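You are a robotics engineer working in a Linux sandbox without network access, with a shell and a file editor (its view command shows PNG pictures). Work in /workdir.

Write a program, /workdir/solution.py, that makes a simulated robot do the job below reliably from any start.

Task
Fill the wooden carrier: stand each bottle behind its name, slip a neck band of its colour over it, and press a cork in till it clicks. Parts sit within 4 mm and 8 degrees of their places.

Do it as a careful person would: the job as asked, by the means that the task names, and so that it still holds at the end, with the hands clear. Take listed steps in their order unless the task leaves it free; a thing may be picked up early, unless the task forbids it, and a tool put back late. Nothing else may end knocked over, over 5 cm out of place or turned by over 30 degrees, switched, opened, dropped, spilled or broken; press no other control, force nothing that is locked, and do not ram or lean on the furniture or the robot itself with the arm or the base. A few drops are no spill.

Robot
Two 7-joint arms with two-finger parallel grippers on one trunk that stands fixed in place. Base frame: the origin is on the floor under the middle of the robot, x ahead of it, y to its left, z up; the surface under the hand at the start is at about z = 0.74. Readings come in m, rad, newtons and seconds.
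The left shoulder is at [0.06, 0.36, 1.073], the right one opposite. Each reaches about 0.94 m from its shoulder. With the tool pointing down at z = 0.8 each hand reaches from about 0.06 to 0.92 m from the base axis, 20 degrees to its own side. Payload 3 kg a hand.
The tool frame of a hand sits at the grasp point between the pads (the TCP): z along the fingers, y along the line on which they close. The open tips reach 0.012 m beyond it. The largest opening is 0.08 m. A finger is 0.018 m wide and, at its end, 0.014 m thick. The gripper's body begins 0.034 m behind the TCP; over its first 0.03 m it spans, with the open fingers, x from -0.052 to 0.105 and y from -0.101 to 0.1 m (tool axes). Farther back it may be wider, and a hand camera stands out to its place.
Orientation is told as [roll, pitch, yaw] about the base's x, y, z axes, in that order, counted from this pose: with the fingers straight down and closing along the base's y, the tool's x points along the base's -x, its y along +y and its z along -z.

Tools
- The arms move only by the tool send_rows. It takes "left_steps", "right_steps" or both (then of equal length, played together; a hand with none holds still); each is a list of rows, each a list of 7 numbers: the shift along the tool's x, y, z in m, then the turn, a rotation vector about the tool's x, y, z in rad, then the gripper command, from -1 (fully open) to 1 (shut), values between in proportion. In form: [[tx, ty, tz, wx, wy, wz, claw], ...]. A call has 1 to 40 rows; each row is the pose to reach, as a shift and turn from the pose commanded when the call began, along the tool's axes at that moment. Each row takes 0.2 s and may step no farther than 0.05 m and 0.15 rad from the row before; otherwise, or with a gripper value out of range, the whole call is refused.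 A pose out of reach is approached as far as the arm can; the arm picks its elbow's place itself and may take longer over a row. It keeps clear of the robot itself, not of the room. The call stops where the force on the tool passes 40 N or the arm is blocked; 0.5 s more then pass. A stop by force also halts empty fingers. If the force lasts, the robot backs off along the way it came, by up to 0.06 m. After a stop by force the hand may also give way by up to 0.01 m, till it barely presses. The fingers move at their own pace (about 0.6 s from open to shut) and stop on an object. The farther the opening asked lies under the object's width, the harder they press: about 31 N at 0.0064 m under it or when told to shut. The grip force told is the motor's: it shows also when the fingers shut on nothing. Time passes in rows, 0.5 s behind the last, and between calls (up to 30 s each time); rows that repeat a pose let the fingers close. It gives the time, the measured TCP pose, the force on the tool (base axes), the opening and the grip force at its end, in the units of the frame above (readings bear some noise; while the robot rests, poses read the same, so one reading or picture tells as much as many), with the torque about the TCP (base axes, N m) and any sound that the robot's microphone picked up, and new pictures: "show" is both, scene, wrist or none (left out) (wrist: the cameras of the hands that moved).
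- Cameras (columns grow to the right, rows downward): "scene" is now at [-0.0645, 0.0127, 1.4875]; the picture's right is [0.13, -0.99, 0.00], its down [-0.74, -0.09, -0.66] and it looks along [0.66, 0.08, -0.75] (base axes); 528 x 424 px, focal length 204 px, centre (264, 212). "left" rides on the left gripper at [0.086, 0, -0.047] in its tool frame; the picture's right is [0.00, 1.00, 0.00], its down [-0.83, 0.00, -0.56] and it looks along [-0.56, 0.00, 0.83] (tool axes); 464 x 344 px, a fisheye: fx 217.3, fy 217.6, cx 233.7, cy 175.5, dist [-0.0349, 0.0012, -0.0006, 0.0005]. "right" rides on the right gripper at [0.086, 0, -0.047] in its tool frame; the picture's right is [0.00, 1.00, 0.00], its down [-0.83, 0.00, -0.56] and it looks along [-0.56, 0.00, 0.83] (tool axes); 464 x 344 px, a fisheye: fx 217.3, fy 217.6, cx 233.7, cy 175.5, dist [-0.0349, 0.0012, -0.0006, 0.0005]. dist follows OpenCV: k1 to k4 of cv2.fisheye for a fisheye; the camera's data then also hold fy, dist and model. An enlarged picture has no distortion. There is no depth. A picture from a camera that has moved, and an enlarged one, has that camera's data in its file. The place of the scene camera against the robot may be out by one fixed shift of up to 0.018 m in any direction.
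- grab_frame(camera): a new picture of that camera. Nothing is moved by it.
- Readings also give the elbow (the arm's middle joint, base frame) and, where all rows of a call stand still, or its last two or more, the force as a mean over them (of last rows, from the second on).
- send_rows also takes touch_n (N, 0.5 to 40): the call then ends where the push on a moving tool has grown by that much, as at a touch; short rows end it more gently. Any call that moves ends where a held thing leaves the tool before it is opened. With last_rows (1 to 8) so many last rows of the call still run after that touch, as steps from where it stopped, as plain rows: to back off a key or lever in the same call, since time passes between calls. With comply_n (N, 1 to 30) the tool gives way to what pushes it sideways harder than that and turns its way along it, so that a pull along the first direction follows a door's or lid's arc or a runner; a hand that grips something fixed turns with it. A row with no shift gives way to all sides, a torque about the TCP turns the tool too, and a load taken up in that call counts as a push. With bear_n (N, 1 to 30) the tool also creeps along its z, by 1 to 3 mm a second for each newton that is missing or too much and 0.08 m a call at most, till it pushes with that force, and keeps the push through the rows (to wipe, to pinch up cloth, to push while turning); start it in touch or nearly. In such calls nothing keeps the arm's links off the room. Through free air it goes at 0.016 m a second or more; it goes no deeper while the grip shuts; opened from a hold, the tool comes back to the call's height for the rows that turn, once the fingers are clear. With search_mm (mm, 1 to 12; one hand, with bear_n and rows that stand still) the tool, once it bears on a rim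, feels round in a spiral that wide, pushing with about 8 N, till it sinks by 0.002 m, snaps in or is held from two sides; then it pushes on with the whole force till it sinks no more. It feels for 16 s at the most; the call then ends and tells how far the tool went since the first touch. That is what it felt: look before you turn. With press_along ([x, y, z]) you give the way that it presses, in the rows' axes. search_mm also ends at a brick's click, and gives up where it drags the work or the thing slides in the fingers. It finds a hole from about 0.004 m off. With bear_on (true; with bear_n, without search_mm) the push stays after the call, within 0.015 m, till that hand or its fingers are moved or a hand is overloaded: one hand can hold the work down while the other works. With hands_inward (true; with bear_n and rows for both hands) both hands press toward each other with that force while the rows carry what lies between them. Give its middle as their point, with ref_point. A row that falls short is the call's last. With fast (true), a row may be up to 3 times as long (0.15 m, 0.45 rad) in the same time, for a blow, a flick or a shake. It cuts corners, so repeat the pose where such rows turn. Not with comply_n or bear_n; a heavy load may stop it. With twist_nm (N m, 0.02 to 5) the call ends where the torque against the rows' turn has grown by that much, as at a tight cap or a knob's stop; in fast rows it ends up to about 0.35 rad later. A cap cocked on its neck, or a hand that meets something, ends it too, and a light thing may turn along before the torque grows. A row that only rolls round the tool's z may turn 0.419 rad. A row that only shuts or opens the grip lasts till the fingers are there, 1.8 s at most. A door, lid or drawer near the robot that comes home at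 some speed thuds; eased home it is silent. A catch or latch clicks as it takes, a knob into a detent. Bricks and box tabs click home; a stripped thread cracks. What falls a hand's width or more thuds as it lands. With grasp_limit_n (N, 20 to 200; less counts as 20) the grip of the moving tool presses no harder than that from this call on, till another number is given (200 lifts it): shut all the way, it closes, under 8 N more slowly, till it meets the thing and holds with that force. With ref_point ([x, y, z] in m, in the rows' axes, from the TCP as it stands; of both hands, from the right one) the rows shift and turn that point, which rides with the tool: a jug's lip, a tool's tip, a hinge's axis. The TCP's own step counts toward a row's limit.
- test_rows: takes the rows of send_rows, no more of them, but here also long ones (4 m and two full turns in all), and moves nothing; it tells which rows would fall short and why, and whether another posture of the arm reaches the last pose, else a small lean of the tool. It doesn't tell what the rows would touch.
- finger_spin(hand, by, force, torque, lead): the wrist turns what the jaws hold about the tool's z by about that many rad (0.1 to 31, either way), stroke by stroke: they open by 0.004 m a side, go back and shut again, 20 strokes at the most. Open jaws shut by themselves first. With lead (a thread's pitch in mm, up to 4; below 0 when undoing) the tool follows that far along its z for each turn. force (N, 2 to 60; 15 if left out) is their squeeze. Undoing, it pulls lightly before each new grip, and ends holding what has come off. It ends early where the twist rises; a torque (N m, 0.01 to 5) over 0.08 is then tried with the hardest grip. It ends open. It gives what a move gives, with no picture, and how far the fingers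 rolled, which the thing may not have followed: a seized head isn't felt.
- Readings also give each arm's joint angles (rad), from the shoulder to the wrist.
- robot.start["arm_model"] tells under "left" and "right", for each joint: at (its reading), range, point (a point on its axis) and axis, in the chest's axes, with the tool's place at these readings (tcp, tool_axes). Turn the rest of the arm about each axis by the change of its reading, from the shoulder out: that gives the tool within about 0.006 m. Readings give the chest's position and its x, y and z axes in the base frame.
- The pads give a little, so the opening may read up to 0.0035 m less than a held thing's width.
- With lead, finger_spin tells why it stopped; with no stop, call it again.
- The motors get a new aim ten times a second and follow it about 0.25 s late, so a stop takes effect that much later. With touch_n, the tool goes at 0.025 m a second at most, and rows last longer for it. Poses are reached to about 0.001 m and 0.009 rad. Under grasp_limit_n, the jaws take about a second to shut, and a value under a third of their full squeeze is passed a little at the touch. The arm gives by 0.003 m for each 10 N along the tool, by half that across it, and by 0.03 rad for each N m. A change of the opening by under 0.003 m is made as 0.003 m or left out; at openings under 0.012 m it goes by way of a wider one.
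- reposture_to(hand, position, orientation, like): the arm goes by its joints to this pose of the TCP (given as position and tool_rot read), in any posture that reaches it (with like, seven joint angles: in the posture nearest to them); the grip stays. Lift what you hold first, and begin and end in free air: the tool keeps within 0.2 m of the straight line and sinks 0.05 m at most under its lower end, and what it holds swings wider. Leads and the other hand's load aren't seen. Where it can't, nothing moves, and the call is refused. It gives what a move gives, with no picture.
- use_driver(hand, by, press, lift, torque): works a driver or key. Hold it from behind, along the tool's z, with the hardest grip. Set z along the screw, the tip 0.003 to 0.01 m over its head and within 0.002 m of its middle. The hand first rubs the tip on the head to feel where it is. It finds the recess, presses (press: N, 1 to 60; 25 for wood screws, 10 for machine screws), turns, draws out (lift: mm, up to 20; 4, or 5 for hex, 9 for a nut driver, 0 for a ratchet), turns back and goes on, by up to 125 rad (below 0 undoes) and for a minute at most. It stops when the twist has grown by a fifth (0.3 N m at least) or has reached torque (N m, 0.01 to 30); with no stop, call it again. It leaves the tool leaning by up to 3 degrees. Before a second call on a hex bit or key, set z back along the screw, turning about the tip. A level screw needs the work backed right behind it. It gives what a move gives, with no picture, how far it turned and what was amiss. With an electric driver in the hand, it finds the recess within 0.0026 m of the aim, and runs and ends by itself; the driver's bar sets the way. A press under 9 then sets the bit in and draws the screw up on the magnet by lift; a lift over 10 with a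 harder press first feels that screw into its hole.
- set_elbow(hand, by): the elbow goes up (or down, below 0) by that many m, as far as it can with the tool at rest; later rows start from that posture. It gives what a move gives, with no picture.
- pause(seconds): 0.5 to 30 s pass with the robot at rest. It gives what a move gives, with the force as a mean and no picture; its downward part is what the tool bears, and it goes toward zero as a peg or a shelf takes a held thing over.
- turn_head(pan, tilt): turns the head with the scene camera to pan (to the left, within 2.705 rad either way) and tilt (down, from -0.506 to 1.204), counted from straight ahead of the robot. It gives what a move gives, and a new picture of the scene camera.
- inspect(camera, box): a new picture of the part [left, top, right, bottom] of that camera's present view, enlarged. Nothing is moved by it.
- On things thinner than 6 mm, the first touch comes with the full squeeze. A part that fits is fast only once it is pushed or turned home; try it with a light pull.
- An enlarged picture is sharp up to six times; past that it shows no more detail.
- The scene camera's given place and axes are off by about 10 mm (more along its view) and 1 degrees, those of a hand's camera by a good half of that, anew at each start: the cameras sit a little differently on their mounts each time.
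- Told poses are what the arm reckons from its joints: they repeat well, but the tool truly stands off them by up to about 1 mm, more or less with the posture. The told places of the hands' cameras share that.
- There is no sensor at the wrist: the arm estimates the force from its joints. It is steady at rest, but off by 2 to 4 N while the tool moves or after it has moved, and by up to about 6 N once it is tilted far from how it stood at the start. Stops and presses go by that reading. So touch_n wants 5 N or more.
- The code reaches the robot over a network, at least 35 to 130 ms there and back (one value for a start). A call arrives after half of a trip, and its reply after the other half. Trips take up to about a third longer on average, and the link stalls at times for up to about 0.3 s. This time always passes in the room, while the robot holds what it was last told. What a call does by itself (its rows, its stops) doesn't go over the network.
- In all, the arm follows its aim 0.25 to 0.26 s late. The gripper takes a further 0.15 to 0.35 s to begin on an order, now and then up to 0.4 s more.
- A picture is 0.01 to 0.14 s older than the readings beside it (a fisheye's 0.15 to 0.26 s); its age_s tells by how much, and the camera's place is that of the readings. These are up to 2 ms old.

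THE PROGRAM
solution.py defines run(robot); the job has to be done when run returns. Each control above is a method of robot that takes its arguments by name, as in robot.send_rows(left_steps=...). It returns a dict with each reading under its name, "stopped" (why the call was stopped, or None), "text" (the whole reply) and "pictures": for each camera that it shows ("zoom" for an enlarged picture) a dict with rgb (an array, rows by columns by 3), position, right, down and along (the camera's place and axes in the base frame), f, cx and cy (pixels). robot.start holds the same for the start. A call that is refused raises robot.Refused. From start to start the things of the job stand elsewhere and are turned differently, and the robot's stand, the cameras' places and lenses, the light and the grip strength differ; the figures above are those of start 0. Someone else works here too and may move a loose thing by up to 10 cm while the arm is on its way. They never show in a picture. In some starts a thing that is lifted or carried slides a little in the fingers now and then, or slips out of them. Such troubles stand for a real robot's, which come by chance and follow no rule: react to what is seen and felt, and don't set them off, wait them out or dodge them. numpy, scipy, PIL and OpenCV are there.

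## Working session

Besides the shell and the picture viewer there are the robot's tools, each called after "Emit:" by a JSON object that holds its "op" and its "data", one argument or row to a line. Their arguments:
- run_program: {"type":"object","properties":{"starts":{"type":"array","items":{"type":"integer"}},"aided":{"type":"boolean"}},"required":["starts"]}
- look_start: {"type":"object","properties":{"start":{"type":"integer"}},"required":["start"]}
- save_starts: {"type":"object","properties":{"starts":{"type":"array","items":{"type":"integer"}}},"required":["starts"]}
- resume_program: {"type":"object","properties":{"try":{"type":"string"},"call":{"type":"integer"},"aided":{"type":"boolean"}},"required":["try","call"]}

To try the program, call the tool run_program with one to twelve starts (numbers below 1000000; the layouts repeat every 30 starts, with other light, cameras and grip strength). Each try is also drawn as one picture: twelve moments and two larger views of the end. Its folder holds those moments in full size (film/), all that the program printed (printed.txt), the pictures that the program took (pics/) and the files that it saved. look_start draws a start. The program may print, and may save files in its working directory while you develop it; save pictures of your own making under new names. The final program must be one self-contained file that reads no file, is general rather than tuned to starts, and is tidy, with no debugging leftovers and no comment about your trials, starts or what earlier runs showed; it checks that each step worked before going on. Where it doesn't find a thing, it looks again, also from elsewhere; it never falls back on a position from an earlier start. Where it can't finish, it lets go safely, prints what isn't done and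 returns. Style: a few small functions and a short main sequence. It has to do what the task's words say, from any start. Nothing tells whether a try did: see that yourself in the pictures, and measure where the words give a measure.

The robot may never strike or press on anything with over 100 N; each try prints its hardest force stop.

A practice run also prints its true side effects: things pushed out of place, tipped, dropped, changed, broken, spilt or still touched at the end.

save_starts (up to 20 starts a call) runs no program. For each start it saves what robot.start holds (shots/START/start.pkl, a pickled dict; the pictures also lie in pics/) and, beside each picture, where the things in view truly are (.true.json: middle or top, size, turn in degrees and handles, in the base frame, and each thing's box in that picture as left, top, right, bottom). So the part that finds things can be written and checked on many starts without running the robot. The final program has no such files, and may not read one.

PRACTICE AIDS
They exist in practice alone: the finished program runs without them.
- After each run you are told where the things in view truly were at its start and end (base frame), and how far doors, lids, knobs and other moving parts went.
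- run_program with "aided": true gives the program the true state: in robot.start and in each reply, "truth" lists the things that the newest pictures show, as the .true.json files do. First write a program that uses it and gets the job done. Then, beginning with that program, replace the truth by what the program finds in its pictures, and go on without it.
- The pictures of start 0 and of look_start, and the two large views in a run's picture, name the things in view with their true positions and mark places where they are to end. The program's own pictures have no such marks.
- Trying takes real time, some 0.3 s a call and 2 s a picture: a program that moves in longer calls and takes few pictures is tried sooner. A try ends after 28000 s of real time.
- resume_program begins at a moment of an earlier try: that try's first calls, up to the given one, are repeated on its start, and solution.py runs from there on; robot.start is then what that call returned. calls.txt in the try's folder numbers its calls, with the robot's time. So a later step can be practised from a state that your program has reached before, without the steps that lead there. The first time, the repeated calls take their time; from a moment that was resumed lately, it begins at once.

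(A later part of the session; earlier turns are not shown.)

```bash
cd /workdir && wc -l src/*.py && awk 'length>120 {print FILENAME": "FNR}' src/*.py; cat dev/build.sh; cat src/a_model.py
```

```text
  173 src/a_model.py
  311 src/b_vision.py
  145 src/c_arm.py
  127 src/d_plan.py
  574 src/e_job.py
 1330 total
#!/bin/bash
cd /workdir; cat src/[a-e]_*.py > solution.py
[ "$1" = final ] || cat dev/hook.py >> solution.py
[ -n "$2" ] && cat $2 >> solution.py
python3 -m py_compile solution.py && wc -l solution.py
"""Fill the wooden carrier: six bottles, then their neck bands, then the corks.

Everything is found with the two hand cameras, which are first calibrated on the
carrier's holes. Lengths are in metres and angles in radians, in the base frame.
"""
from contextlib import suppress
from copy import copy
from dataclasses import astuple, dataclass, replace
from itertools import permutations, product

import cv2
import numpy as np
from scipy.spatial.transform import Rotation

# ---------------------------------------------------------------- the things

UP = np.array([0.0, 0.0, 1.0])
TABLE = 0.74
DECK = TABLE + 0.047                # top of the carrier
FLOOR = TABLE + 0.011               # where a bottle stands in the carrier
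MOUTH = FLOOR + 0.1205              # top of a bottle in the carrier
RACK_TOP = TABLE + 0.021
HOLE_RADIUS, HOLE_PITCH = 0.02265, 0.068
CARRIER_HALF, RACK_HALF, CARD_HALF = (0.078, 0.118), (0.0535, 0.0825), 0.21
COLOURS = ("red", "yellow", "green")

# Ranges of hue (degrees), saturation and brightness, with the table as grey 1.
PAINTS = {
    "red": ((8, 40), (0.15, 9), (0.15, 9)),
    "yellow": ((63, 95), (0.23, 9), (0.4, 9)),
    "green": ((112, 178), (0.15, 9), (0.25, 9)),
    "cork": ((57, 75), (0.085, 0.235), (0.75, 9)),
    "plug": ((53, 62), (0.19, 0.34), (0.6, 9)),
    "wood": ((55, 65), (0.215, 0.345), (1.0, 9)),
    "rack": ((42, 55), (0.19, 0.40), (0.45, 1.2)),
    "white": ((-200, 200), (-1, 0.075), (1.5, 9)),
}


@dataclass(frozen=True)
class Kind:
    """A solid of revolution. Profiles are lists of (radius, height over the foot) in mm."""
    name: str
    radius: float
    width: float        # thickness between the fingers
    grip: float         # height of the grasp point over the foot
    side_grip: float    # the same, when it lies on its side
    entry: float        # z of the foot where it meets its place
    seat: float         # z of the foot when it is home
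    rests: tuple        # tilts in which it can rest on the table
    leans: tuple        # tilts in which it may be let go, best first
    body: tuple         # profile that the hand keeps clear of
    rims: tuple         # profile whose edges are measured
    patches: tuple      # (profile, whether it shows the paint) of its silhouette, bottom first

    @property
    def opening(self):
        """Of the fingers, to go around it."""
        return self.width + 0.016

    def foot_height(self, tilt):
        """Of the foot's middle over the part's lowest point, at that tilt."""
        return max(radius * np.sin(tilt) - height * np.cos(tilt) for radius, height in self.body) / 1000


BOTTLE = Kind("bottle", 0.0223, width=0.022, grip=0.105, side_grip=0.1, entry=DECK, seat=FLOOR,
              rests=(0, np.pi / 2), leans=(0, np.pi / 2),
              body=((22.3, 0), (22.3, 25), (22.3, 50), (22.3, 76), (16, 89), (12, 105), (12, 120.5)),
              rims=((22.3, 32), (22.3, 66)),
              patches=((((19, 3), (19, 32)), 0), (((22.3, 32), (22.3, 39)), 1), (((22.3, 39), (22.3, 59)), 0),
                       (((22.3, 59), (22.3, 66)), 1), (((22.3, 66), (11, 96)), 0),
                       (((17, 66), (17, 73), (9, 86)), 1)))
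BAND = Kind("band", 0.017, width=0.033, grip=0.016, side_grip=0.008, entry=MOUTH, seat=FLOOR + 0.088,
            rests=(0, np.pi / 2), leans=(0, 0.6, np.pi / 2),
            body=((17, 0), (17, 16)),
            rims=((16.2, 0), (16.9, 1), (16.9, 15), (16.2, 16)),
            patches=((((16.9, 0), (16.9, 16)), 1), (((12.8, 16),), 0)))
CORK = Kind("cork", 0.015, width=0.029, grip=0.024, side_grip=0.022, entry=MOUTH, seat=FLOOR + 0.105,
            rests=(0, 1.15, np.pi / 2, np.pi), leans=(0, 1.15, 1.75, np.pi),
            body=((7, 0), (15, 17), (15, 28)),
            rims=((14.4, 16), (15, 17), (15, 26), (14.4, 27.4), (13, 28)),
            patches=((((7, 0), (8.2, 16)), 0), (((15, 16), (15, 26), (13, 28)), 1)))


@dataclass(eq=False)
class Part:
    """A bottle, band or cork, with a score from 0 to 1 for how well it was seen."""
    kind: Kind
    paint: str
    foot: np.ndarray
    axis: np.ndarray
    score: float = 0.0

    def at(self, height):
        return self.foot + height * self.axis

    @property
    def standing(self):
        return self.axis[2] > 0.9

    @property
    def level(self):
        """The z of what it rests on."""
        return self.foot[2] - self.kind.foot_height(np.arccos(np.clip(self.axis[2], -1, 1)))

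    @property
    def middle(self):
        """The middle of its coloured portion."""
        return self.at(np.mean([z for _, z in self.kind.patches[-1][0] + self.kind.rims]) / 1000)


@dataclass
class Frame:
    """Place and turn of something that stands flat on the table."""
    x: float
    y: float
    yaw: float

    def at(self, ahead, left, z):
        return spin(self.yaw) @ [ahead, left, z] + [self.x, self.y, 0]

    def local(self, points):
        return (points - np.array([self.x, self.y, 0])) @ spin(self.yaw)

    def covers(self, point, half, ahead=0.0):
        """Whether the point lies over a rectangle of these half sides, centred so far ahead."""
        return np.all(np.abs(self.local(point)[:2] - [ahead, 0]) < half)


SLOTS = [(row, column) for row in (0.5, -0.5) for column in (-1, 0, 1)]     # rear row first


def slot_point(carrier, slot, z):
    return carrier.at(slot[0] * HOLE_PITCH, slot[1] * HOLE_PITCH, z)


def slot_name(slot):
    return f"{'rear' if slot[0] > 0 else 'front'} {('right', 'middle', 'left')[slot[1] + 1]}"


# ---------------------------------------------------------------- geometry

def unit(vectors):
    return vectors / np.maximum(np.linalg.norm(vectors, axis=-1, keepdims=True), 1e-9)


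def turn(rotation_vector):
    return Rotation.from_rotvec(rotation_vector).as_matrix()


def spin(yaw):
    return turn(np.multiply.outer(yaw, UP))


def across(axis):
    """Two unit vectors square to the axis and to each other."""
    first = unit(np.cross(axis, np.eye(3)[np.argmin(np.abs(axis))]))
    return np.array([first, np.cross(axis, first)])


def circles(foot, axis, profile, count=72):
    """Points on the circles of a profile, and their outward directions."""
    angles = np.linspace(0, 2 * np.pi, count, endpoint=False)
    radial = np.c_[np.cos(angles), np.sin(angles)] @ across(axis)
    points = [foot + (radius * radial + height * axis) / 1000 for radius, height in profile]
    return np.vstack(points), np.tile(radial, (len(profile), 1))


def fill_hull(canvas, pixels, value):
    corners = cv2.convexHull(np.round(np.clip(pixels, -2000, 2000) * 16).astype(np.int32))
    cv2.fillConvexPoly(canvas, corners, value, shift=4)
```

```bash
cd /workdir && cat src/b_vision.py
```

```text
# ---------------------------------------------------------------- seeing

# How far a fit may shift (x, y, z) and turn (about x, y, z) a part.
ON_TABLE = (0.005, 0.005, 1e-6, 1e-6, 1e-6, 1e-6)
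ROLLING = (0.005, 0.005, 1e-6, 1e-6, 1e-6, 0.2)
IN_HOLE = (0.001, 0.001, 1e-6, 1e-6, 1e-6, 1e-6)
ON_NECK = (0.001, 0.001, 0.002, 1e-6, 1e-6, 1e-6)
IN_HAND = (0.001, 0.001, 0.0005, 0.005, 0.01, 1e-6)
SLID = (0.0003, 0.001, 0.003, 0.005, 0.01, 1e-6)
SIDEWAYS = (1e-6, 0.003, 1e-6, 1e-6, 1e-6, 1e-6)
TURNED = (0.005, 0.001, 0.005, 0.01, 0.15, 1e-6)
HEADINGS = np.radians(np.arange(0, 360, 22.5))
SURE = 0.55                         # a part with a lower score is only a guess


def score_of(part):
    return part.score


def table_grey(rgb):
    """The table's colour: the median of the picture's colourless pixels."""
    pixels, grey = rgb[::4, ::4].reshape(-1, 3) + 1.0, np.ones(3)
    for spread in (0.3, 0.15, 0.08):
        even = pixels / grey
        plain = (np.ptp(even, axis=1) < spread * even.mean(axis=1)) & (pixels.mean(axis=1) > 40)
        grey = np.median(pixels[plain], axis=0) if plain.any() else grey
    return grey


class View:
    """An enlarged picture, white-balanced, with its camera."""

    def __init__(self, picture, grey, mount):
        self.picture, self.paints = picture, {}
        self.strip = np.inf     # edges count only this near to y = 0
        self.rgb = cv2.GaussianBlur((picture["rgb"] / grey).astype(np.float32), (0, 0), 0.9)
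        self.f, self.centre = picture["f"], np.array([picture["cx"], picture["cy"]]) - 0.5
        self.correct(mount)

    def correct(self, mount):
        """Applies the mount's error: a shift and a turn, in the camera's axes."""
        told = np.array([self.picture[name] for name in ("right", "down", "along")]).T
        told = Rotation.from_matrix(told).as_matrix()
        self.eye = self.picture["position"] + told @ mount[:3]
        self.axes = told @ turn(mount[3:])

    def pixels(self, points):
        local = (points - self.eye) @ self.axes
        return local[..., :2] / np.maximum(local[..., 2:], 1e-3) * self.f + self.centre

    def sees(self, points, margin=0):
        pixels = self.pixels(points)
        return np.all((pixels > margin) & (pixels < np.array(self.rgb.shape[1::-1]) - 1 - margin), axis=-1)

    def toward(self, point, z):
        """Where the line of sight through a point has the height z."""
        return self.eye + (point - self.eye) * (z - self.eye[2]) / (point[2] - self.eye[2])

    def sample(self, image, points):
        """The image's values at a two-dimensional array of points."""
        return cv2.remap(image, self.pixels(points).astype(np.float32), None, cv2.INTER_LINEAR)

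    def paint(self, name):
        """For each pixel, how surely it has this paint, from 0 to 1."""
        if name not in self.paints:
            red, green, blue = np.moveaxis(self.rgb / (self.rgb.sum(axis=2, keepdims=True) + 1e-3), 2, 0)
            u, v = red - green, (red + green) / 2 - blue
            values = np.degrees(np.arctan2(v, u)), np.hypot(u, v), self.rgb.max(axis=2)
            margins = [np.minimum(value - low, high - value) / soft
                       for value, (low, high), soft in zip(values, PAINTS[name], (3, 0.04, 0.25))]
            self.paints[name] = np.clip(0.5 + np.min(margins, axis=0), 0, 1).astype(np.float32)
        return self.paints[name]


def locate(views, paint, z, stencil, size, beyond=0.3):
    """Finds a flat pattern at height z, beyond that x. The stencil gives, for points in the pattern's
    own axes, 1 where the paint belongs, -1 where it does not, else 0. Returns (Frame, score)."""
    step, corner = 0.002, np.array([beyond, -0.8])
    grid = np.moveaxis(np.mgrid[0:450, 0:800], 0, -1) * step + corner
    grid = np.dstack([grid, np.full(grid.shape[:2], z)])
    plan = sum(view.sample(view.paint(paint), grid) for view in views)
    plan = (plan / np.maximum(sum(view.sees(grid) for view in views), 1)).astype(np.float32)
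    half = round(size / step)
    cells = np.moveaxis(np.mgrid[-half:half + 1, -half:half + 1], 0, -1) * step

    def trial(yaw):
        signs = stencil(*np.moveaxis(cells @ spin(yaw)[:2, :2], -1, 0))
        weights = (signs > 0) / np.sum(signs > 0) - (signs < 0) / np.sum(signs < 0)
        _, score, _, (column, row) = cv2.minMaxLoc(cv2.filter2D(plan, -1, weights.astype(np.float32)))
        return Frame(*grid[row, column, :2], yaw), score

    rough = max(map(trial, np.radians(np.arange(-40, 41, 5))), key=lambda found: found[1])[0]
    return max(map(trial, rough.yaw + np.radians(np.arange(-3, 4))), key=lambda found: found[1])


def carrier_stencil(a, b):
    hole = np.min([np.hypot(a - row * HOLE_PITCH, b - column * HOLE_PITCH) for row, column in SLOTS], axis=0)
    beyond = np.maximum(np.abs(a) - CARRIER_HALF[0], np.abs(b) - CARRIER_HALF[1])
    return np.where((hole < HOLE_RADIUS) | ((beyond > 0) & (beyond < 0.012)), -1, beyond < 0)


def rack_stencil(a, b):
    beyond = np.maximum(np.abs(a) - RACK_HALF[0], np.abs(b) - RACK_HALF[1])
    return np.where(beyond < 0, 1, -1 * (beyond < 0.012))


def card_stencil(a, b):
    """The white strip along the card's lower edge."""
    beyond = np.maximum(-a, np.abs(b) - CARD_HALF)
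    return np.where(beyond < 0, 1, -1 * (beyond < 0.015)) * (a < 0.015)


def slide(view, part, span):
    """Slides the part's silhouette over the picture, by up to span either way.
    Returns the part where it fits best, with that score."""
    step, middle = part.kind.radius / 16, part.middle
    sight = middle - view.eye
    plane = across(unit(sight))
    half, room = (48 if part.kind is BOTTLE else 32), round(span / step)
    stencil = np.full((2 * half + 1,) * 2, 2, np.uint8)
    for profile, weight in part.kind.patches[::1 if part.axis @ sight < 0 else -1]:
        rays = circles(part.foot, part.axis, profile, 24)[0] - view.eye
        fill_hull(stencil, rays @ plane.T * (sight @ sight / (rays @ sight))[:, None] / step + half, weight)
    inside, halo = stencil == 1, (cv2.erode(stencil, np.ones((9, 9))) < 2) & (stencil == 2)
    weights = (inside / max(inside.sum(), 1) - halo / max(halo.sum(), 1)).astype(np.float32)
    offsets = np.arange(-half - room, half + room + 1) * step
    grid = middle + offsets[None, :, None] * plane[0] + offsets[:, None, None] * plane[1]
    scores = cv2.matchTemplate(view.sample(view.paint(part.paint), grid), weights, cv2.TM_CCORR)
    _, score, _, best = cv2.minMaxLoc(scores)
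    return replace(part, foot=part.foot + (np.array(best) - room) * step @ plane, score=score)


def in_line(view, part, point):
    """The part, shifted level until the camera has its middle in line with the point."""
    return replace(part, foot=part.foot + view.toward(point, part.middle[2]) - part.middle)


def proven(view, part, sigmas=ON_TABLE):
    """The part fitted to its edges, scored by these and by its silhouette."""
    starts = [part]
    if part.kind is BOTTLE and part.standing:          # its two rims look much alike
        away = unit((part.foot - view.eye) * [1, 1, 0])
        starts += [replace(part, foot=part.foot + shift * away) for shift in (-0.008, 0.008, 0.016)]
    fits = [refine(view, start, sigmas) for start in starts]
    fits = [replace(fit, score=np.sqrt(max(slide(view, fit, 0).score, 0) * fit.score)) for fit in fits]
    return max(fits, key=score_of)


def identify(view, paint, point, level):
    """The part resting at that level that best explains a coloured spot: upright, unless a fallen
    one fits better."""
    def trial(kind, tilt, heading=0.0):
        part = Part(kind, paint, (level + kind.foot_height(tilt)) * UP, spin(heading) @ [np.sin(tilt), 0, np.cos(tilt)])
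        found = slide(view, in_line(view, part, point), 1.2 * kind.radius)
        return replace(in_line(view, part, found.middle), score=found.score)

    def plausible(part):
        return part.kind is not CORK or view.sample(view.paint("plug"), part.at(0.002)[None, None]).item() > 0.4

    kinds = [CORK] if paint == "cork" else [BOTTLE, BAND]
    standing = max((proven(view, trial(kind, 0)) for kind in kinds), key=score_of)
    if standing.score > 0.75:
        return standing
    fallen = []
    for kind, tilt in ((kind, tilt) for kind in kinds for tilt in kind.rests[1:]):
        trials = [trial(kind, tilt, heading) for heading in (HEADINGS if tilt < np.pi else [0])]
        fallen += [proven(view, part, ROLLING) for part in sorted(filter(plausible, trials), key=score_of)[-2:]]
    fallen = [part for part in fallen if part.score > max(standing.score + 0.1, 0.62) and plausible(part)]
    return max(fallen, key=score_of, default=standing)


def explain(view, paint, point, levels_at):
    """The likeliest part in line with the point, as a list of one or none. A cork may also have
    come to rest on the carrier or the rack, but has to show more clearly there."""
    found = []
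    for level in (TABLE, RACK_TOP, DECK) if paint == "cork" else (TABLE,):
        if level in levels_at(view.toward(point, max(level + 0.02, DECK))):
            part = identify(view, paint, point, level)
            if level in levels_at(part.middle):
                found.append(replace(part, score=part.score - 0.1 * (level > TABLE)))
    return sorted(found, key=score_of)[-1:]


def find_parts(view, hidden, levels_at):
    """The loose parts in the picture. The hulls of the hidden point sets are passed over."""
    parts, depth = [], abs((view.eye[2] - TABLE) / view.axes[2, 2])
    for paint in COLOURS + ("cork",):
        spots = view.paint(paint).copy()
        for points in hidden:
            fill_hull(spots, view.pixels(points), 0)
        spots = cv2.GaussianBlur(spots, (0, 0), 0.011 * view.f / depth)
        for row, column in np.argwhere((spots >= cv2.dilate(spots, np.ones((15, 15)))) & (spots > 0.2))[:30]:
            point = view.eye + view.axes @ np.r_[((column, row) - view.centre) / view.f, 1]
            parts += explain(view, paint, point, levels_at)
    return [part for part in parts
            if part.score > 0.4 and view.sees(circles(part.foot, part.axis, part.kind.rims)[0]).all()]


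def edge_gaps(view, paint, points, tangents, outward, reach):
    """Seeks the paint's edge across a curve. Returns the directions searched, the distances
    from the curve to the edge, and the edge's strength."""
    normals = unit(np.cross(tangents, points - view.eye))
    normals *= np.sign(np.sum(normals * outward, axis=1, keepdims=True))
    step = 0.6 * np.linalg.norm(points.sum(axis=0) / max(len(points), 1) - view.eye) / view.f
    count = int(reach / step) + 6
    offsets = np.arange(-count, count + 1) * step
    lines = points[:, None] + offsets[:, None] * normals[:, None]
    rgb, inside = view.sample(view.rgb, lines), view.sample(view.paint(paint), lines)
    contrast = np.linalg.norm(rgb[:, 6:-4] - rgb[:, 4:-6], axis=2)
    strength = contrast * inside[:, :-10] * (1 - 0.6 * inside[:, 10:]) * view.sees(points, 6)[:, None]
    rows, best = np.arange(len(points)), np.clip(strength.argmax(axis=1), 1, strength.shape[1] - 2)
    around = np.clip(best[:, None] + np.arange(-3, 4), 0, contrast.shape[1] - 1)
    weights = contrast[rows[:, None], around] ** 4 + 1e-12
    gaps = offsets[5] + step * np.sum(weights * around, axis=1) / weights.sum(axis=1)
    return normals, gaps, strength[rows, best]


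def part_edges(view, part, reach):
    """A bottle shows the near halves of its label's rims, anything else its outline."""
    points, radial = circles(part.foot, part.axis, part.kind.rims, 120)
    outward = points - part.at(np.mean(part.kind.rims, axis=0)[1] / 1000)
    if part.kind is BOTTLE:
        facing = np.sum(radial * unit(view.eye - points), axis=1)
        if abs(part.foot[2] - FLOOR) < 0.002 and part.axis[2] > 0.99:
            facing[points[:, 2] < DECK] = -1
        shown = facing >= min(0.03, facing.max())
        outward = np.outer(outward @ part.axis, part.axis)
    else:
        shown = cv2.convexHull(view.pixels(points).astype(np.float32), returnPoints=False).ravel()
    points, tangents, outward = points[shown], np.cross(part.axis, radial[shown]), outward[shown]
    free = np.abs(points[:, 1]) <= max(view.strip, np.abs(points[:, 1]).min())
    return (points[free], *edge_gaps(view, part.paint, points[free], tangents[free], outward[free], reach))


def hole_edges(view, centre, reach):
    points, radial = circles(centre, UP, [(HOLE_RADIUS * 1000, 0)], 60)
    return (points, *edge_gaps(view, "wood", points, np.cross(UP, radial), -radial, reach))


def robust_step(slopes, gaps, strength, reach, sigmas, drift=0.0):
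    """The change of the unknowns that closes most gaps. Sigmas tell how far each unknown may be
    from its first guess, drift how far it has gone already."""
    trust, sigmas = np.minimum(strength / 0.08, 1) ** 2, np.asarray(sigmas, float)
    scaled, change = slopes * sigmas, np.zeros(len(sigmas))
    for width in reach * np.array([1, 0.5, 0.3, 0.2, 0.2]):
        weights = trust / (1 + ((gaps - slopes @ change) / width) ** 2) ** 2 / 0.001 ** 2
        change = sigmas * np.linalg.solve(scaled.T * weights @ scaled + np.eye(len(sigmas)),
                                          scaled.T * weights @ gaps - drift / sigmas)
    return change


def support(gaps, strength):
    """The share of a curve that lies on a clear edge."""
    return np.mean((np.abs(gaps) < 0.0007) & (strength > 0.04))


def refine(view, part, sigmas, pivot=0.0):
    """Fits a part to its edges. Sigmas are for its shift and for its turn about the point at
    the height pivot. The score of the result is its support."""
    drift = np.zeros(6)
    for reach in (0.004, 0.0025, 0.0015, 0.001):
        points, normals, gaps, strength = part_edges(view, part, reach)
        slopes = np.c_[normals, np.cross(points - part.at(pivot), normals)]
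        change = robust_step(slopes, gaps, strength, reach, sigmas, drift)
        axis, drift = turn(change[3:]) @ part.axis, drift + change
        part = replace(part, foot=part.at(pivot) + change[:3] - pivot * axis, axis=axis,
                       score=support(gaps - slopes @ change, strength))
    return part


def calibrate(views, carrier):
    """Fits the camera's mount and the empty carrier's place together, on the rims of the holes.
    Returns (mount, carrier, support)."""
    mount, sigmas = np.zeros(6), [0.005] * 3 + [0.01] * 3 + [0.02, 0.02, 0.1]
    for reach in (0.012, 0.008, 0.004, 0.002, 0.001, 0.001):
        found = []
        for view, slot in product(views, SLOTS):
            view.correct(mount)
            points, normals, gaps, strength = hole_edges(view, slot_point(carrier, slot, DECK), reach)
            found.append(np.c_[-normals @ view.axes, -np.cross(points - view.eye, normals) @ view.axes,
                               carrier_slopes(carrier, points, normals), gaps, strength])
        *slopes, gaps, strength = np.vstack(found).T
        change = robust_step(np.transpose(slopes), gaps, strength, reach, sigmas, np.r_[mount, 0, 0, 0])
        mount, carrier = mount + change[:6], Frame(*change[6:] + [carrier.x, carrier.y, carrier.yaw])
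    for view in views:
        view.correct(mount)
    return mount, carrier, support(gaps, strength)


def track_carrier(view, carrier, bottles):
    """Fits the carrier's place to its empty holes and to the bottles (by slot) in the others.
    Returns it with the support of the two clearest slots."""
    def edges(slot, reach):
        if slot in bottles:
            return part_edges(view, replace(bottles[slot], foot=slot_point(carrier, slot, FLOOR)), reach)
        return hole_edges(view, slot_point(carrier, slot, DECK), reach)

    drift = np.zeros(3)
    for reach in (0.005, 0.003, 0.0015, 0.001):
        points, normals, gaps, strength = map(np.concatenate, zip(*[edges(slot, reach) for slot in SLOTS]))
        slopes = carrier_slopes(carrier, points, normals)
        change = robust_step(slopes, gaps, strength, reach, (0.003, 0.003, 0.01), drift)
        carrier, drift = Frame(*change + astuple(carrier)), drift + change
    return carrier, np.mean(sorted(support(*edges(slot, 0.001)[2:]) for slot in SLOTS)[-2:])


def carrier_slopes(carrier, points, normals):
    """How the carrier's x, y and yaw move its points along their normals."""
    return np.c_[normals[:, :2], np.cross(points - carrier.at(0, 0, 0), normals)[:, 2]]
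```

```bash
cd /workdir && cat src/c_arm.py src/d_plan.py
```

```text
# ---------------------------------------------------------------- moving

DOWN = np.diag([-1.0, 1.0, -1.0])                   # the tool pointing down
CAMERA = np.array([0.086, 0, -0.047])               # in the tool's axes
CAMERA_AXES = np.array([[0, 1, 0], [-0.827, 0, -0.562], [-0.562, 0, 0.827]])
FULL_OPENING = 0.08
REACH = 0.716                                       # from shoulder to wrist
CLEAR = MOUTH + 0.035                               # what travels stays above this


class Setback(Exception):
    """A step did not work; the part is tried again from a fresh look."""


def attitude(yaw, tilt, roll=0.0):
    """The tool turned by yaw, its fingers leaning that way by tilt and sideways by roll."""
    return Rotation.from_euler("ZXY", np.stack(np.broadcast_arrays(yaw, roll, -tilt), -1)).as_matrix() @ DOWN


class Arm:
    """One arm with its gripper and camera. A pose is (position, rotation matrix)."""

    def __init__(self, robot, side):
        self.robot, self.side, self.sign = robot, side, 1 if side == "left" else -1
        self.reading, self.opening = robot.start, FULL_OPENING
        self.shoulder = np.array(robot.start["chest position"]) + [0.06, 0.36 * self.sign, 0]
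        self.parking = np.array([0.38, 0.47 * self.sign, 1.12])
        self.mount, self.grey = np.zeros(6), None
        self.held = None        # the part in the fingers, in the tool's axes
        self.failed = []        # grasps that did not work

    @property
    def pose(self):
        rotation = Rotation.from_euler("xyz", self.reading[self.side + "_tool_rot"]).as_matrix()
        return np.array(self.reading[self.side + "_position"]), rotation @ DOWN

    @property
    def width(self):
        return self.reading[self.side + "_width"]

    @property
    def wound_up(self):
        """Whether the first and third joints have drifted against each other, as they do on round trips."""
        return abs(self.reading[self.side + "_joint angles"][2]) > 1.3

    def bearing(self, position):
        return np.arctan2(position[..., 1] - self.shoulder[1], position[..., 0] - self.shoulder[0])

    def twist(self, position, rotation):
        """The tool's yaw against the arm's bearing, counted as the last joint allows it."""
        middle = -0.78 * self.sign
        yaw = np.arctan2(-rotation[..., 0, 1], rotation[..., 1, 1])
        return (yaw - self.bearing(position) - middle + np.pi) % (2 * np.pi) - np.pi + middle

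    def wrist(self, position, rotation):
        """The vector from the shoulder to the wrist."""
        along = rotation[..., 2]
        flange = position - 0.207 * along - self.shoulder
        return flange - 0.088 * unit(flange - along * np.sum(flange * along, axis=-1, keepdims=True))

    def reachable(self, position, rotation):
        """The pose, drawn in level toward the shoulder as far as the arm's length asks."""
        for _ in range(3):
            wrist = self.wrist(position, rotation)
            position = position - max(np.linalg.norm(wrist) - REACH, 0) * unit(wrist * [1, 1, 0])
        return position, rotation

    def line(self, start, goal, step):
        """Poses from start to goal that never twist the last joint through its stop."""
        yaws = [self.twist(*pose) + self.bearing(pose[0]) for pose in (start, goal)]
        first, last = spin(-yaws[0]) @ start[1], spin(-yaws[1]) @ goal[1]
        lean, swing = Rotation.from_matrix(first.T @ last).as_rotvec(), yaws[1] - yaws[0]
        count = int(max(np.linalg.norm(goal[0] - start[0]) / step, (abs(swing) + np.linalg.norm(lean)) / 0.13)) + 1
        return [self.reachable(start[0] + share * (goal[0] - start[0]),
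                               spin(yaws[0] + share * swing) @ first @ turn(share * lean))
                for share in np.arange(1, count + 1) / count]

    def send(self, rows, **options):
        claw = 1 - 2 * self.opening / FULL_OPENING
        rows = [[*map(float, row), float(claw)] for row in rows]
        self.reading = self.robot.send_rows(**{self.side + "_steps": rows}, **options)

    def move(self, *goals, step=0.04, settle=0, touch=None):
        """Goes through the goals. With touch it ends at a push of so many newtons and tells
        whether it did; without, any stop is a setback."""
        poses = [self.pose]
        for goal in goals:
            poses += self.line(poses[-1], goal, step)
            poses += poses[-1:] * (settle if goal is goals[-1] else 1)
        for first in range(1, len(poses), 40):
            position, rotation = self.pose
            self.send([np.r_[(place - position) @ rotation, Rotation.from_matrix(rotation.T @ turned).as_rotvec()]
                       for place, turned in poses[first:first + 40]], **({"touch_n": touch} if touch else {}))
            if self.reading["stopped"] and touch:
                return True
            if self.reading["stopped"] or np.linalg.norm(self.pose[0] - poses[:first + 40][-1][0]) > 0.006:
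                raise Setback(self.reading["stopped"] or f"the {self.side} arm fell short of its goal")
        return False

    def travel(self, goal, hanging=0.02, settle=3):
        """Goes up, across and down, so that what hangs so far under the hand clears everything."""
        position, rotation = self.pose
        height = CLEAR + max(hanging, 0.1 * max(-rotation[2, 0], -goal[1][2, 0]))
        above = [(np.r_[place[:2], max(place[2], height)], turned) for place, turned in (self.pose, goal)]
        self.move(*above, goal, settle=settle)

    def rise(self, z, settle=0):
        position, rotation = self.pose
        self.move((np.r_[position[:2], max(z, position[2])], rotation), settle=settle)

    def set_fingers(self, opening):
        self.opening = opening
        self.send([np.zeros(6)])

    def park(self):
        """Goes out of the way and takes its first posture again."""
        self.travel((self.parking, attitude(0, 0)), settle=0)
        with suppress(self.robot.Refused):
            self.reading = self.robot.reposture_to(
                hand=self.side, position=self.parking.tolist(), orientation=[0, 0, 0],
                like=self.robot.start[self.side + "_joint angles"])

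    def vantage(self, point, distance, twist=0.0, tilt=0.0):
        """The pose from which the camera has the point in the middle of its picture."""
        rotation = attitude(self.bearing(point) + twist, tilt)
        return point - rotation @ (CAMERA + distance * CAMERA_AXES[2]), rotation

    def look(self, point, radius):
        """An enlarged picture of what lies within the radius of the point."""
        position, rotation = self.pose
        local = CAMERA_AXES @ ((point - position) @ rotation - CAMERA)
        distance = np.linalg.norm(local)
        half, size = min(217 * np.arctan(radius / distance), 171), np.array([464, 344])
        middle = np.clip(size / 2 + 217 * np.arccos(local[2] / distance) * unit(local[:2]), half, size - half)
        reply = self.robot.inspect(camera=self.side, box=[*map(float, middle - half), *map(float, middle + half)])
        picture = reply["pictures"]["zoom"]
        if self.grey is None:
            self.grey = table_grey(picture["rgb"])
        return View(picture, self.grey, self.mount)

    def visit(self, point, distance, radius, twist=0.0, tilt=0.0):
        self.travel(self.vantage(point, distance, twist, tilt))
        return self.look(point, radius)


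# ---------------------------------------------------------------- planning

YAWS = np.radians(np.arange(0, 360, 7.5))
LINK_RADIUS = 0.058
RELAY = 5               # the cost of putting a part down to take it anew
TILTS = np.radians([0, 6, -6, 12, -12, 18, -18, 24, -24, 33, -33, 42, -42, 50, -50])


def in_tool(part, pose):
    return replace(part, foot=(part.foot - pose[0]) @ pose[1], axis=part.axis @ pose[1])


def in_base(held, pose):
    return replace(held, foot=pose[0] + pose[1] @ held.foot, axis=pose[1] @ held.axis)


def righted(held, rotation, tilt=0.0):
    """The tool's rotation, changed as little as will give the held part that tilt."""
    axis = rotation @ held.axis
    goal = np.cos(tilt) * UP + np.sin(tilt) * unit(axis * [1, 1, 0] + [1e-6, 0, 0])
    return Rotation.align_vectors([goal], [axis])[0].as_matrix() @ rotation


def hand_points(opening):
    """Points on the underside of the hand: fingers, body, camera and its line of sight."""
    fingers = [(x, side * (opening / 2 + out), z) for x in (-0.0105, 0.0105) for side in (-1, 1)
               for out, z in ((0, 0.012), (0.014, 0.012), (0.021, -0.008), (0.026, -0.026))]
    palm = [(side * x, y, z) for x, z in ((0.019, -0.034), (0.028, -0.07), (0.044, -0.11)) for side in (-1, 1)
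            for y in np.linspace(-0.101, 0.101, 13)]
    fittings = [(x, y, z) for y in (-0.016, 0.016) for x, z in
                ((-0.052, -0.045), (-0.052, -0.08), (0.05, -0.075), (0.069, -0.06), (0.089, -0.047), (0.107, -0.066))]
    return np.array([*fingers, *palm, *fittings, 0.4 * CAMERA, 0.6 * CAMERA])


def link_points(arm, positions, wrists, rotations):
    """The middles of balls of LINK_RADIUS that fill the hand's shaft, the wrist and the end of the forearm."""
    along = rotations[..., 2]
    ahead = unit(wrists)
    aside = unit(np.cross(ahead, along))
    steps = np.array(list(product((0, -0.04, -0.08, -0.12, -0.16), (-0.07, -0.035, 0, 0.035, 0.07))))
    forearm = arm.shoulder + wrists[:, None] + steps[:, :1] * ahead[:, None] + steps[:, 1:] * aside[:, None]
    shaft = positions[:, None] - np.c_[[0.16, 0.2, 0.24]] * along[:, None]
    return np.concatenate([shaft, forearm], axis=1)


def block(frame, ahead, left, half, top, lean=0.0):
    """An obstacle is (x, y, yaw, half depth, half width, radius, top, lean of its faces)."""
    return *frame.at(ahead, left, 0)[:2], frame.yaw, *half, 0, top, lean


def columns(part):
    """The obstacles that a part makes."""
    slope = np.hypot(*part.axis[:2])
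    return [(*part.at(height / 1000)[:2], 0, 0, 0, radius / 1000, part.at(height / 1000)[2] + slope * radius / 1000, 0)
            for radius, height in part.kind.body]


def clearance(points, obstacles):
    """The distance of each point from the nearest obstacle."""
    least = np.full(points.shape[:-1], 1.0)
    low, high = points.reshape(-1, 3).min(axis=0) - 0.1, points.reshape(-1, 3).max(axis=0) + 0.1
    for x, y, yaw, depth, width, radius, top, lean in obstacles:
        if depth or low[0] < x < high[0] and low[1] < y < high[1]:
            ahead, left, z = np.moveaxis(Frame(x, y, yaw).local(points), -1, 0)
            beside = np.hypot(np.maximum(np.abs(ahead - lean * (z - TABLE)) - depth, 0),
                              np.maximum(np.abs(left) - width, 0))
            least = np.minimum(least, np.hypot(np.maximum(beside - radius, 0), np.maximum(z - top, 0)))
    return least


def easiest(arm, positions, rotations, opening, obstacles):
    """Of the given poses, the one with the best reach, twist and clearance: (cost, pose)."""
    twist, wrist = arm.twist(positions, rotations), arm.wrist(positions, rotations)
    length, outward = np.linalg.norm(wrist, axis=-1), np.sum(unit(wrist * [1, 1, 0]) * rotations[..., 2], axis=-1)
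    able = (0.27 + 0.36 * outward < length) & (length < REACH) & (np.abs(twist + 0.78 * arm.sign) < 2.6)
    if not able.any():
        return np.inf, None
    positions, rotations = positions[able], rotations[able]
    points = positions[:, None] + hand_points(opening) @ rotations.transpose(0, 2, 1)
    room = np.minimum(clearance(points, obstacles).min(axis=1), points[..., 2].min(axis=1) - TABLE + 0.009)
    room = np.minimum(room, points[:, 16:, 2].min(axis=1) - TABLE)
    balls = link_points(arm, positions, wrist[able], rotations)
    room = np.minimum(room, clearance(balls, obstacles).min(axis=1) - LINK_RADIUS)
    from_other_hand = np.linalg.norm(positions[:, :2] - arm.parking[:2] * [1, -1], axis=1)
    costs = (0.3 * np.abs(twist[able]) + 60 * np.maximum(length[able] - REACH + 0.022, 0)
             + 60 * np.maximum(0.3 - from_other_hand, 0)
             + 4 * np.maximum(1 - room / 0.016, 0) ** 2 + np.where(room < 0.002, np.inf, 0))
    for position, rotation in arm.failed:
        alike = np.sum(rotations * rotation, axis=(1, 2)) > 2.8
        costs += 2 * (alike & (np.linalg.norm(positions - position, axis=1) < 0.02))
    best = np.argmin(costs)
    return costs[best], (positions[best], rotations[best])


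def grasps(part, tilt, cramped=False):
    """Sets of poses (positions, rotations) with the fingers closing across the part. Where it is
    cramped they are tried in finer steps, a little askew too, and with the fingertips only."""
    standing = part.axis[2] ** 2 > 0.9
    point = part.at(part.kind.grip if standing else part.kind.side_grip)
    point[2] = max(point[2], part.level + 0.0025 + 0.012 * np.cos(tilt) + 0.0105 * abs(np.sin(tilt)))
    if not standing:
        sets = attitude(np.arctan2(part.axis[1], part.axis[0]) + np.array([0, np.pi]), tilt)[:, None]
    elif cramped:
        sets = [attitude(*np.radians(list(product(range(0, 360, 3), np.degrees(tilt) + [-3, 0, 3], (-8, 0, 8)))).T)]
    else:
        sets = [attitude(YAWS, tilt)]
    return [(point - 0.006 * cramped * rotations[..., 2], rotations) for rotations in sets]


def way_to_put(arm, held, foot, obstacles):
    """The best pose that has the held part upright with its foot at that point."""
    rotations = spin(YAWS) @ righted(held, DOWN)
    return easiest(arm, foot - rotations @ held.foot, rotations, held.kind.opening, obstacles)


def way_to_rest(arm, held, spot, obstacles):
    """The best pose that has the held part on the table at the spot, as near upright as it can be."""
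    kind = held.kind
    for rank, tilt in enumerate(kind.leans, start=1):
        rotations = spin(YAWS) @ righted(held, DOWN, tilt)
        positions = spot + np.where(UP, kind.foot_height(tilt) - rotations @ held.foot, -rotations @ held.middle)
        cost, pose = easiest(arm, positions, rotations, kind.opening, obstacles)
        if cost < np.inf:
            break
    return cost + RELAY * rank, pose
```

```bash
cd /workdir && sed -n 1,300p src/e_job.py
```

```text
# ---------------------------------------------------------------- the bench as it is known

OVERVIEWS = ((0.7, 0.1), (0.6, -0.1), (0.6, 0.3), (0.8, -0.2), (0.8, 0.3))
TILES = ((0.08, 0.02), (0.08, 0.24), (-0.2, 0.24), (-0.2, 0.02),                # from the carrier
         (0.08, -0.18), (0.05, -0.4), (-0.2, -0.4), (-0.2, -0.18))
SPOTS = np.array(list(product(np.arange(0.39, 0.53, 0.01), np.arange(-0.4, 0.47, 0.01), [TABLE])))
STEPS = list(product((BOTTLE, BAND, CORK), SLOTS))


class Bench:
    """The arms and all that has been seen."""

    def __init__(self, robot):
        self.arms = [Arm(robot, "left"), Arm(robot, "right")]
        self.busy = self.arms[1]
        self.troubles = (Setback, robot.Refused, ValueError, cv2.error)
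        self.carrier = self.rack = self.card = None
        self.place = None       # where the carrier belongs, once it has been lifted
        self.tiles = []         # points to look at, so that the whole work area is seen
        self.names = {}         # paint of each column's name plate
        self.loose = []         # parts on the table
        self.home = set()       # (kind, slot) of the parts that are in place
        self.tried = set()      # the same, of those that have been on their way there

    def supposing(self, **changes):
        other = copy(self)
        vars(other).update(changes)
        return other

    def use(self, arm):
        """Gives this arm the bench to itself."""
        if arm is not self.busy or arm.wound_up:
            self.busy.park()
        self.busy = arm
        return arm

    def nearest_arm(self, point):
        return min(self.arms, key=lambda arm: np.linalg.norm(point - arm.shoulder))

    def seated(self, kind, slot):
        """The part as it is to sit in the slot."""
        paint = "cork" if kind is CORK else self.names[slot[1]]
        return Part(kind, paint, slot_point(self.carrier, slot, kind.seat), UP)

    def obstacles(self, without=None):
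        """Everything in the hand's way, but for one part or what stands in one slot."""
        found = [block(self.carrier, 0, 0, CARRIER_HALF, DECK)]
        found += [block(self.carrier, 0, left, (CARRIER_HALF[0], 0.006), DECK + 0.009) for left in (-0.112, 0.112)]
        found += [block(self.rack, 0, 0, RACK_HALF, RACK_TOP)] if self.rack else []
        found += [block(self.card, 0.1, 0, (0.1, CARD_HALF), TABLE + 0.27, lean=0.57)] if self.card else []
        parts = [part for part in self.loose if part is not without]
        parts += [self.seated(kind, slot) for kind, slot in self.home if slot != without]
        return found + [column for part in parts for column in columns(part)]

    def levels_at(self, point):
        """The heights at which a loose part may rest under the point."""
        if self.card and self.card.covers(point, (0.3, CARD_HALF + 0.03), ahead=0.3):
            return []
        if self.carrier.covers(point, CARRIER_HALF):
            return [DECK]
        return [TABLE, RACK_TOP] if self.rack and self.rack.covers(point, RACK_HALF) else [TABLE]

    def note(self, view):
        """Adds the parts in a picture to the loose ones."""
        stacks = [circles(slot_point(self.carrier, slot, FLOOR), UP, ((24, 36), (24, 80), (18, 136)))[0]
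                  for kind, slot in self.home if kind is BOTTLE]
        self.loose = distinct(self.loose + find_parts(view, stacks, self.levels_at))

    def known(self, kind, paint, score=SURE):
        return [part for part in self.loose if part.kind is kind and part.paint == paint and part.score > score]

    def free_spot(self, arm, near, footprint=np.zeros((1, 3))):
        """A place in the arm's easy reach and close to near, with the most room around the footprint."""
        spots = SPOTS[(np.linalg.norm((SPOTS - arm.shoulder)[:, :2], axis=1) < 0.68)
                      & (SPOTS[:, 0] + footprint[:, 0].min() > 0.34)]
        room = np.minimum(clearance(spots[:, None] + footprint, self.obstacles()).min(axis=1), 0.09)
        return spots[np.argmax(room - 0.05 * np.linalg.norm(spots - near, axis=1))]


def distinct(parts):
    """Of several sightings of one part, the best."""
    kept = []
    for part in sorted(parts, key=lambda part: -part.score - 0.1 * part.standing):
        if not any(np.hypot(*(part.middle - other.middle)[:2]) < 0.75 * (part.kind.radius + other.kind.radius)
                   + 0.01 * (part.score < SURE) for other in kept):
            kept.append(part)
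    return kept


def find_carrier(bench, arm):
    """Looks from above, at the carrier's last place first."""
    last = [(bench.carrier.x, bench.carrier.y)] if bench.carrier else []
    for x, y in last + list(OVERVIEWS):
        view = arm.visit(np.array([x, y, DECK]), 0.42, 0.25, tilt=-0.3)
        carrier, score = locate([view], "wood", DECK, carrier_stencil, 0.16)
        if score > (0.3 if bench.home else 0.55):
            bench.carrier = carrier
            return
    raise Setback("the carrier is not to be seen")


def measure_carrier(bench, arm, point):
    """Finds the carrier's exact place by its slots around the point, and returns the picture."""
    view = arm.look(point, 0.1)
    bottles = {slot: bench.seated(kind, slot) for kind, slot in bench.home if kind is BOTTLE}
    carrier, score = track_carrier(view, bench.carrier, bottles)
    if score < 0.4:
        find_carrier(bench, arm)
        raise Setback("the carrier is not where it was")
    bench.carrier = carrier
    return view


def calibrate_camera(bench, arm):
    """Calibrates the arm's camera on four views of the carrier, and reads the names in these."""
    for swing in (0.9, 0.7, 1.1):
        find_carrier(bench, arm)
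        with suppress(Setback):
            views = [arm.visit(bench.carrier.at(0, 0, DECK), distance, 0.12, twist)
                     for distance, twist in ((0.27, swing), (0.14, swing), (0.14, -swing), (0.27, -swing))]
            mount, carrier, score = calibrate(views, bench.carrier)
            if score > 0.8:
                arm.mount, bench.carrier = mount, carrier
                return views
    raise Setback(f"the {arm.side} camera could not be calibrated")


def read_names(carrier, views):
    """The paint of each column: that of the frame around its name on the carrier's front."""
    def amount(column, paint):
        wall = np.array([[carrier.at(-0.075, column * HOLE_PITCH + left, z) for left in np.linspace(-0.03, 0.03, 40)]
                         for z in np.linspace(TABLE + 0.01, DECK - 0.003, 20)])
        return sum(view.sample(view.paint(paint), wall).mean() for view in views)

    amounts = {(column, paint): amount(column, paint) for column in (-1, 0, 1) for paint in COLOURS}
    order = max(permutations(COLOURS), key=lambda paints: sum(amounts[pair] for pair in zip((-1, 0, 1), paints)))
    return dict(zip((-1, 0, 1), order))


def survey(bench):
    """Calibrates both cameras and finds the carrier, its names, the rack, the card and the parts."""
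    views = []
    for index, arm in enumerate(bench.arms):
        fronts = calibrate_camera(bench, bench.use(arm))
        bench.names = bench.names or read_names(bench.carrier, fronts)
        bench.tiles = bench.tiles or [np.array([bench.carrier.x + x, bench.carrier.y + y, TABLE]) for x, y in TILES]
        for point in bench.tiles[4 * index:4 * index + 4]:
            with suppress(Setback):
                views.append(arm.visit(point, 0.45, 0.215))
    rack, score = locate(views, "rack", RACK_TOP, rack_stencil, 0.12)
    bench.rack = rack if score > 0.3 else None
    card, score = locate(views, "white", TABLE, card_stencil, 0.23, beyond=bench.carrier.x)
    bench.card = card if score > 0.2 else None
    for view in views:
        bench.note(view)
    return True


def search(bench, kind, paint, count=1, rounds=3):
    """Looks the table over until so many such parts show, each round from other sides and farther out."""
    middle = np.mean(bench.tiles, axis=0)
    for spread, twist in ((1.0, 0.7), (1.3, -0.7), (1.6, 0.0))[:rounds]:
        points = [np.maximum(middle + spread * (tile - middle), (0.42, -1, 0)) for tile in bench.tiles]
        while points and len(bench.known(kind, paint)) < count:
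            point = points.pop(np.argmin(np.linalg.norm(points - bench.busy.pose[0], axis=1)))
            arm = min(bench.arms, key=lambda arm: np.linalg.norm(point - arm.shoulder) - 0.1 * (arm is bench.busy))
            with suppress(Setback):
                bench.note(bench.use(arm).visit(point, 0.45, 0.215, twist))


# ---------------------------------------------------------------- taking

CRAMPED = 9.5           # a plan that costs more has little room or reach to spare


@dataclass
class Plan:
    cost: float
    arm: Arm = None
    part: Part = None
    pose: tuple = None      # of the grasp
    direct: bool = False    # else the part is first stood on a free spot and taken anew


def best_plan(bench, parts, slot=None, cramped=False):
    """The easiest way to take one of the parts to the slot or, failing that, to a free spot."""
    best, at_slot = Plan(np.inf), bench.obstacles(without=slot)
    spots = {arm: bench.free_spot(arm, parts[0].foot) for arm in bench.arms}
    for tilt, part, arm in product(TILTS, parts, bench.arms):
        base = 3 * abs(tilt) + 0.7 * (arm is not bench.busy) + cramped
        around = bench.obstacles(without=part)
        for poses in grasps(part, tilt, cramped) if base < best.cost else ():
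            cost, pose = easiest(arm, *poses, part.kind.opening, around)
            if base + cost < best.cost:
                held = in_tool(part, pose)
                options = [(way_to_rest(arm, held, spots[arm], around)[0], False)]
                if slot and part.standing and abs(tilt) < 0.45 and not cramped:
                    options += [(way_to_put(arm, held, bench.seated(part.kind, slot).foot, at_slot)[0], True)]
                more, direct = min(options)
                if base + cost + more < best.cost:
                    best = Plan(base + cost + more, arm, part, pose, direct)
    if best.cost > CRAMPED and not cramped:
        return min(best, best_plan(bench, parts, slot, True), key=lambda plan: plan.cost)
    return best


def confirm(bench, plan):
    """Looks at the part and its surroundings, since they may have been moved: from a second side
    too, unless it plainly stands there. Returns the part as it is now."""
    arm, part = bench.use(plan.arm), plan.part
    arm.opening, twist = part.kind.opening, arm.twist(*plan.pose)
    bench.loose.remove(part)
    for swing in (0, -1.5 * np.sign(twist + 0.78 * arm.sign)):
        bench.note(arm.visit(part.middle, 0.3, 0.14, twist + swing, -0.08))
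        seen = [other for other in bench.known(part.kind, part.paint, 0)
                if np.linalg.norm(other.middle - part.middle) < 0.02]
        if seen and seen[0].standing and seen[0].score > (0.85 if part.kind is CORK else SURE):
            break
    if not seen:
        raise Setback(f"the {part.kind.name} is not where it was")
    return seen[0]


def plan_for(bench, parts, slot):
    """The best plan. Parts that no hand can get at are forgotten, so that they are looked for anew."""
    plan = best_plan(bench, parts, slot)
    if plan.arm is None:
        bench.loose = [part for part in bench.loose if part not in parts]
        raise Setback(f"no hand can get at the {parts[0].kind.name}")
    return plan


def approach(bench, plan):
    """Brings the open fingers over the part and returns it as it shows from so near: it may rest
    otherwise than it seemed from afar."""
    arm, part = bench.use(plan.arm), plan.part
    arm.opening = part.kind.opening
    arm.travel((plan.pose[0] + 0.04 * UP, plan.pose[1]))
    view = arm.look(part.middle, 2.5 * part.kind.radius)
    seen = proven(view, part)
    if seen.score < 0.65:
        other = identify(view, part.paint, part.middle, part.level)
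        if other.kind is part.kind and other.score > max(seen.score + 0.15, SURE):
            seen = other
    if seen.score < (0.45 if seen.standing else 0.25):      # a fallen part shows its shaded faces
        raise Setback(f"the {part.kind.name} is not where it was")
    return seen


def grasp(plan, seen):
    """Goes down around the part as it was last seen, and shuts the fingers on it."""
    arm, (position, rotation) = plan.arm, plan.pose
    position = position + seen.foot - plan.part.foot
    arm.failed.append(plan.pose)
    if arm.move((position + 0.03 * UP, rotation), (position, rotation), step=0.005, touch=7):
        raise Setback(f"the hand touched something on its way to the {seen.kind.name}")
    held = centred(in_tool(seen, arm.pose))
    arm.set_fingers(0)
    arm.held = held
    check_grip(arm)
    arm.failed.pop()


def take(bench, parts, slot=None):
    """Grasps the handiest of the parts, and returns the plan for it."""
    part = confirm(bench, plan_for(bench, parts, slot))
    for _ in range(3):
        plan = plan_for(bench, [part], slot)
        seen = approach(bench, plan)
        if seen.axis @ part.axis > 0.99 and np.linalg.norm(seen.foot - part.foot) < 0.01:
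            grasp(plan, seen)
            bench.loose.remove(part)
            return plan
        bench.loose[bench.loose.index(part)] = seen
        part = seen
    raise Setback(f"it does not show how the {part.kind.name} rests")


def centred(held):
    """The part as the closing fingers shift it."""
    return replace(held, foot=held.foot - held.at(held.kind.grip) * [0, 1, 0])


def has_hold(arm):
    return arm.held is not None and abs(arm.width - arm.held.kind.width) < 0.004


def check_grip(arm):
    if not has_hold(arm):
        raise Setback(f"the {arm.held.kind.name} is not in the fingers")


def measure_held(arm):
    """Finds how the part sits in the fingers now."""
    check_grip(arm)
    held, pose = arm.held, arm.pose
    view = arm.look(in_base(held, pose).middle, 2.2 * held.kind.radius)
    view.eye, view.axes = (view.eye - pose[0]) @ pose[1], pose[1].T @ view.axes
    view.strip = 0.012 if held.kind is not BOTTLE else np.inf       # the rest is in the pads' shadow
    grip, down = held.kind.grip, -UP @ pose[1]
```

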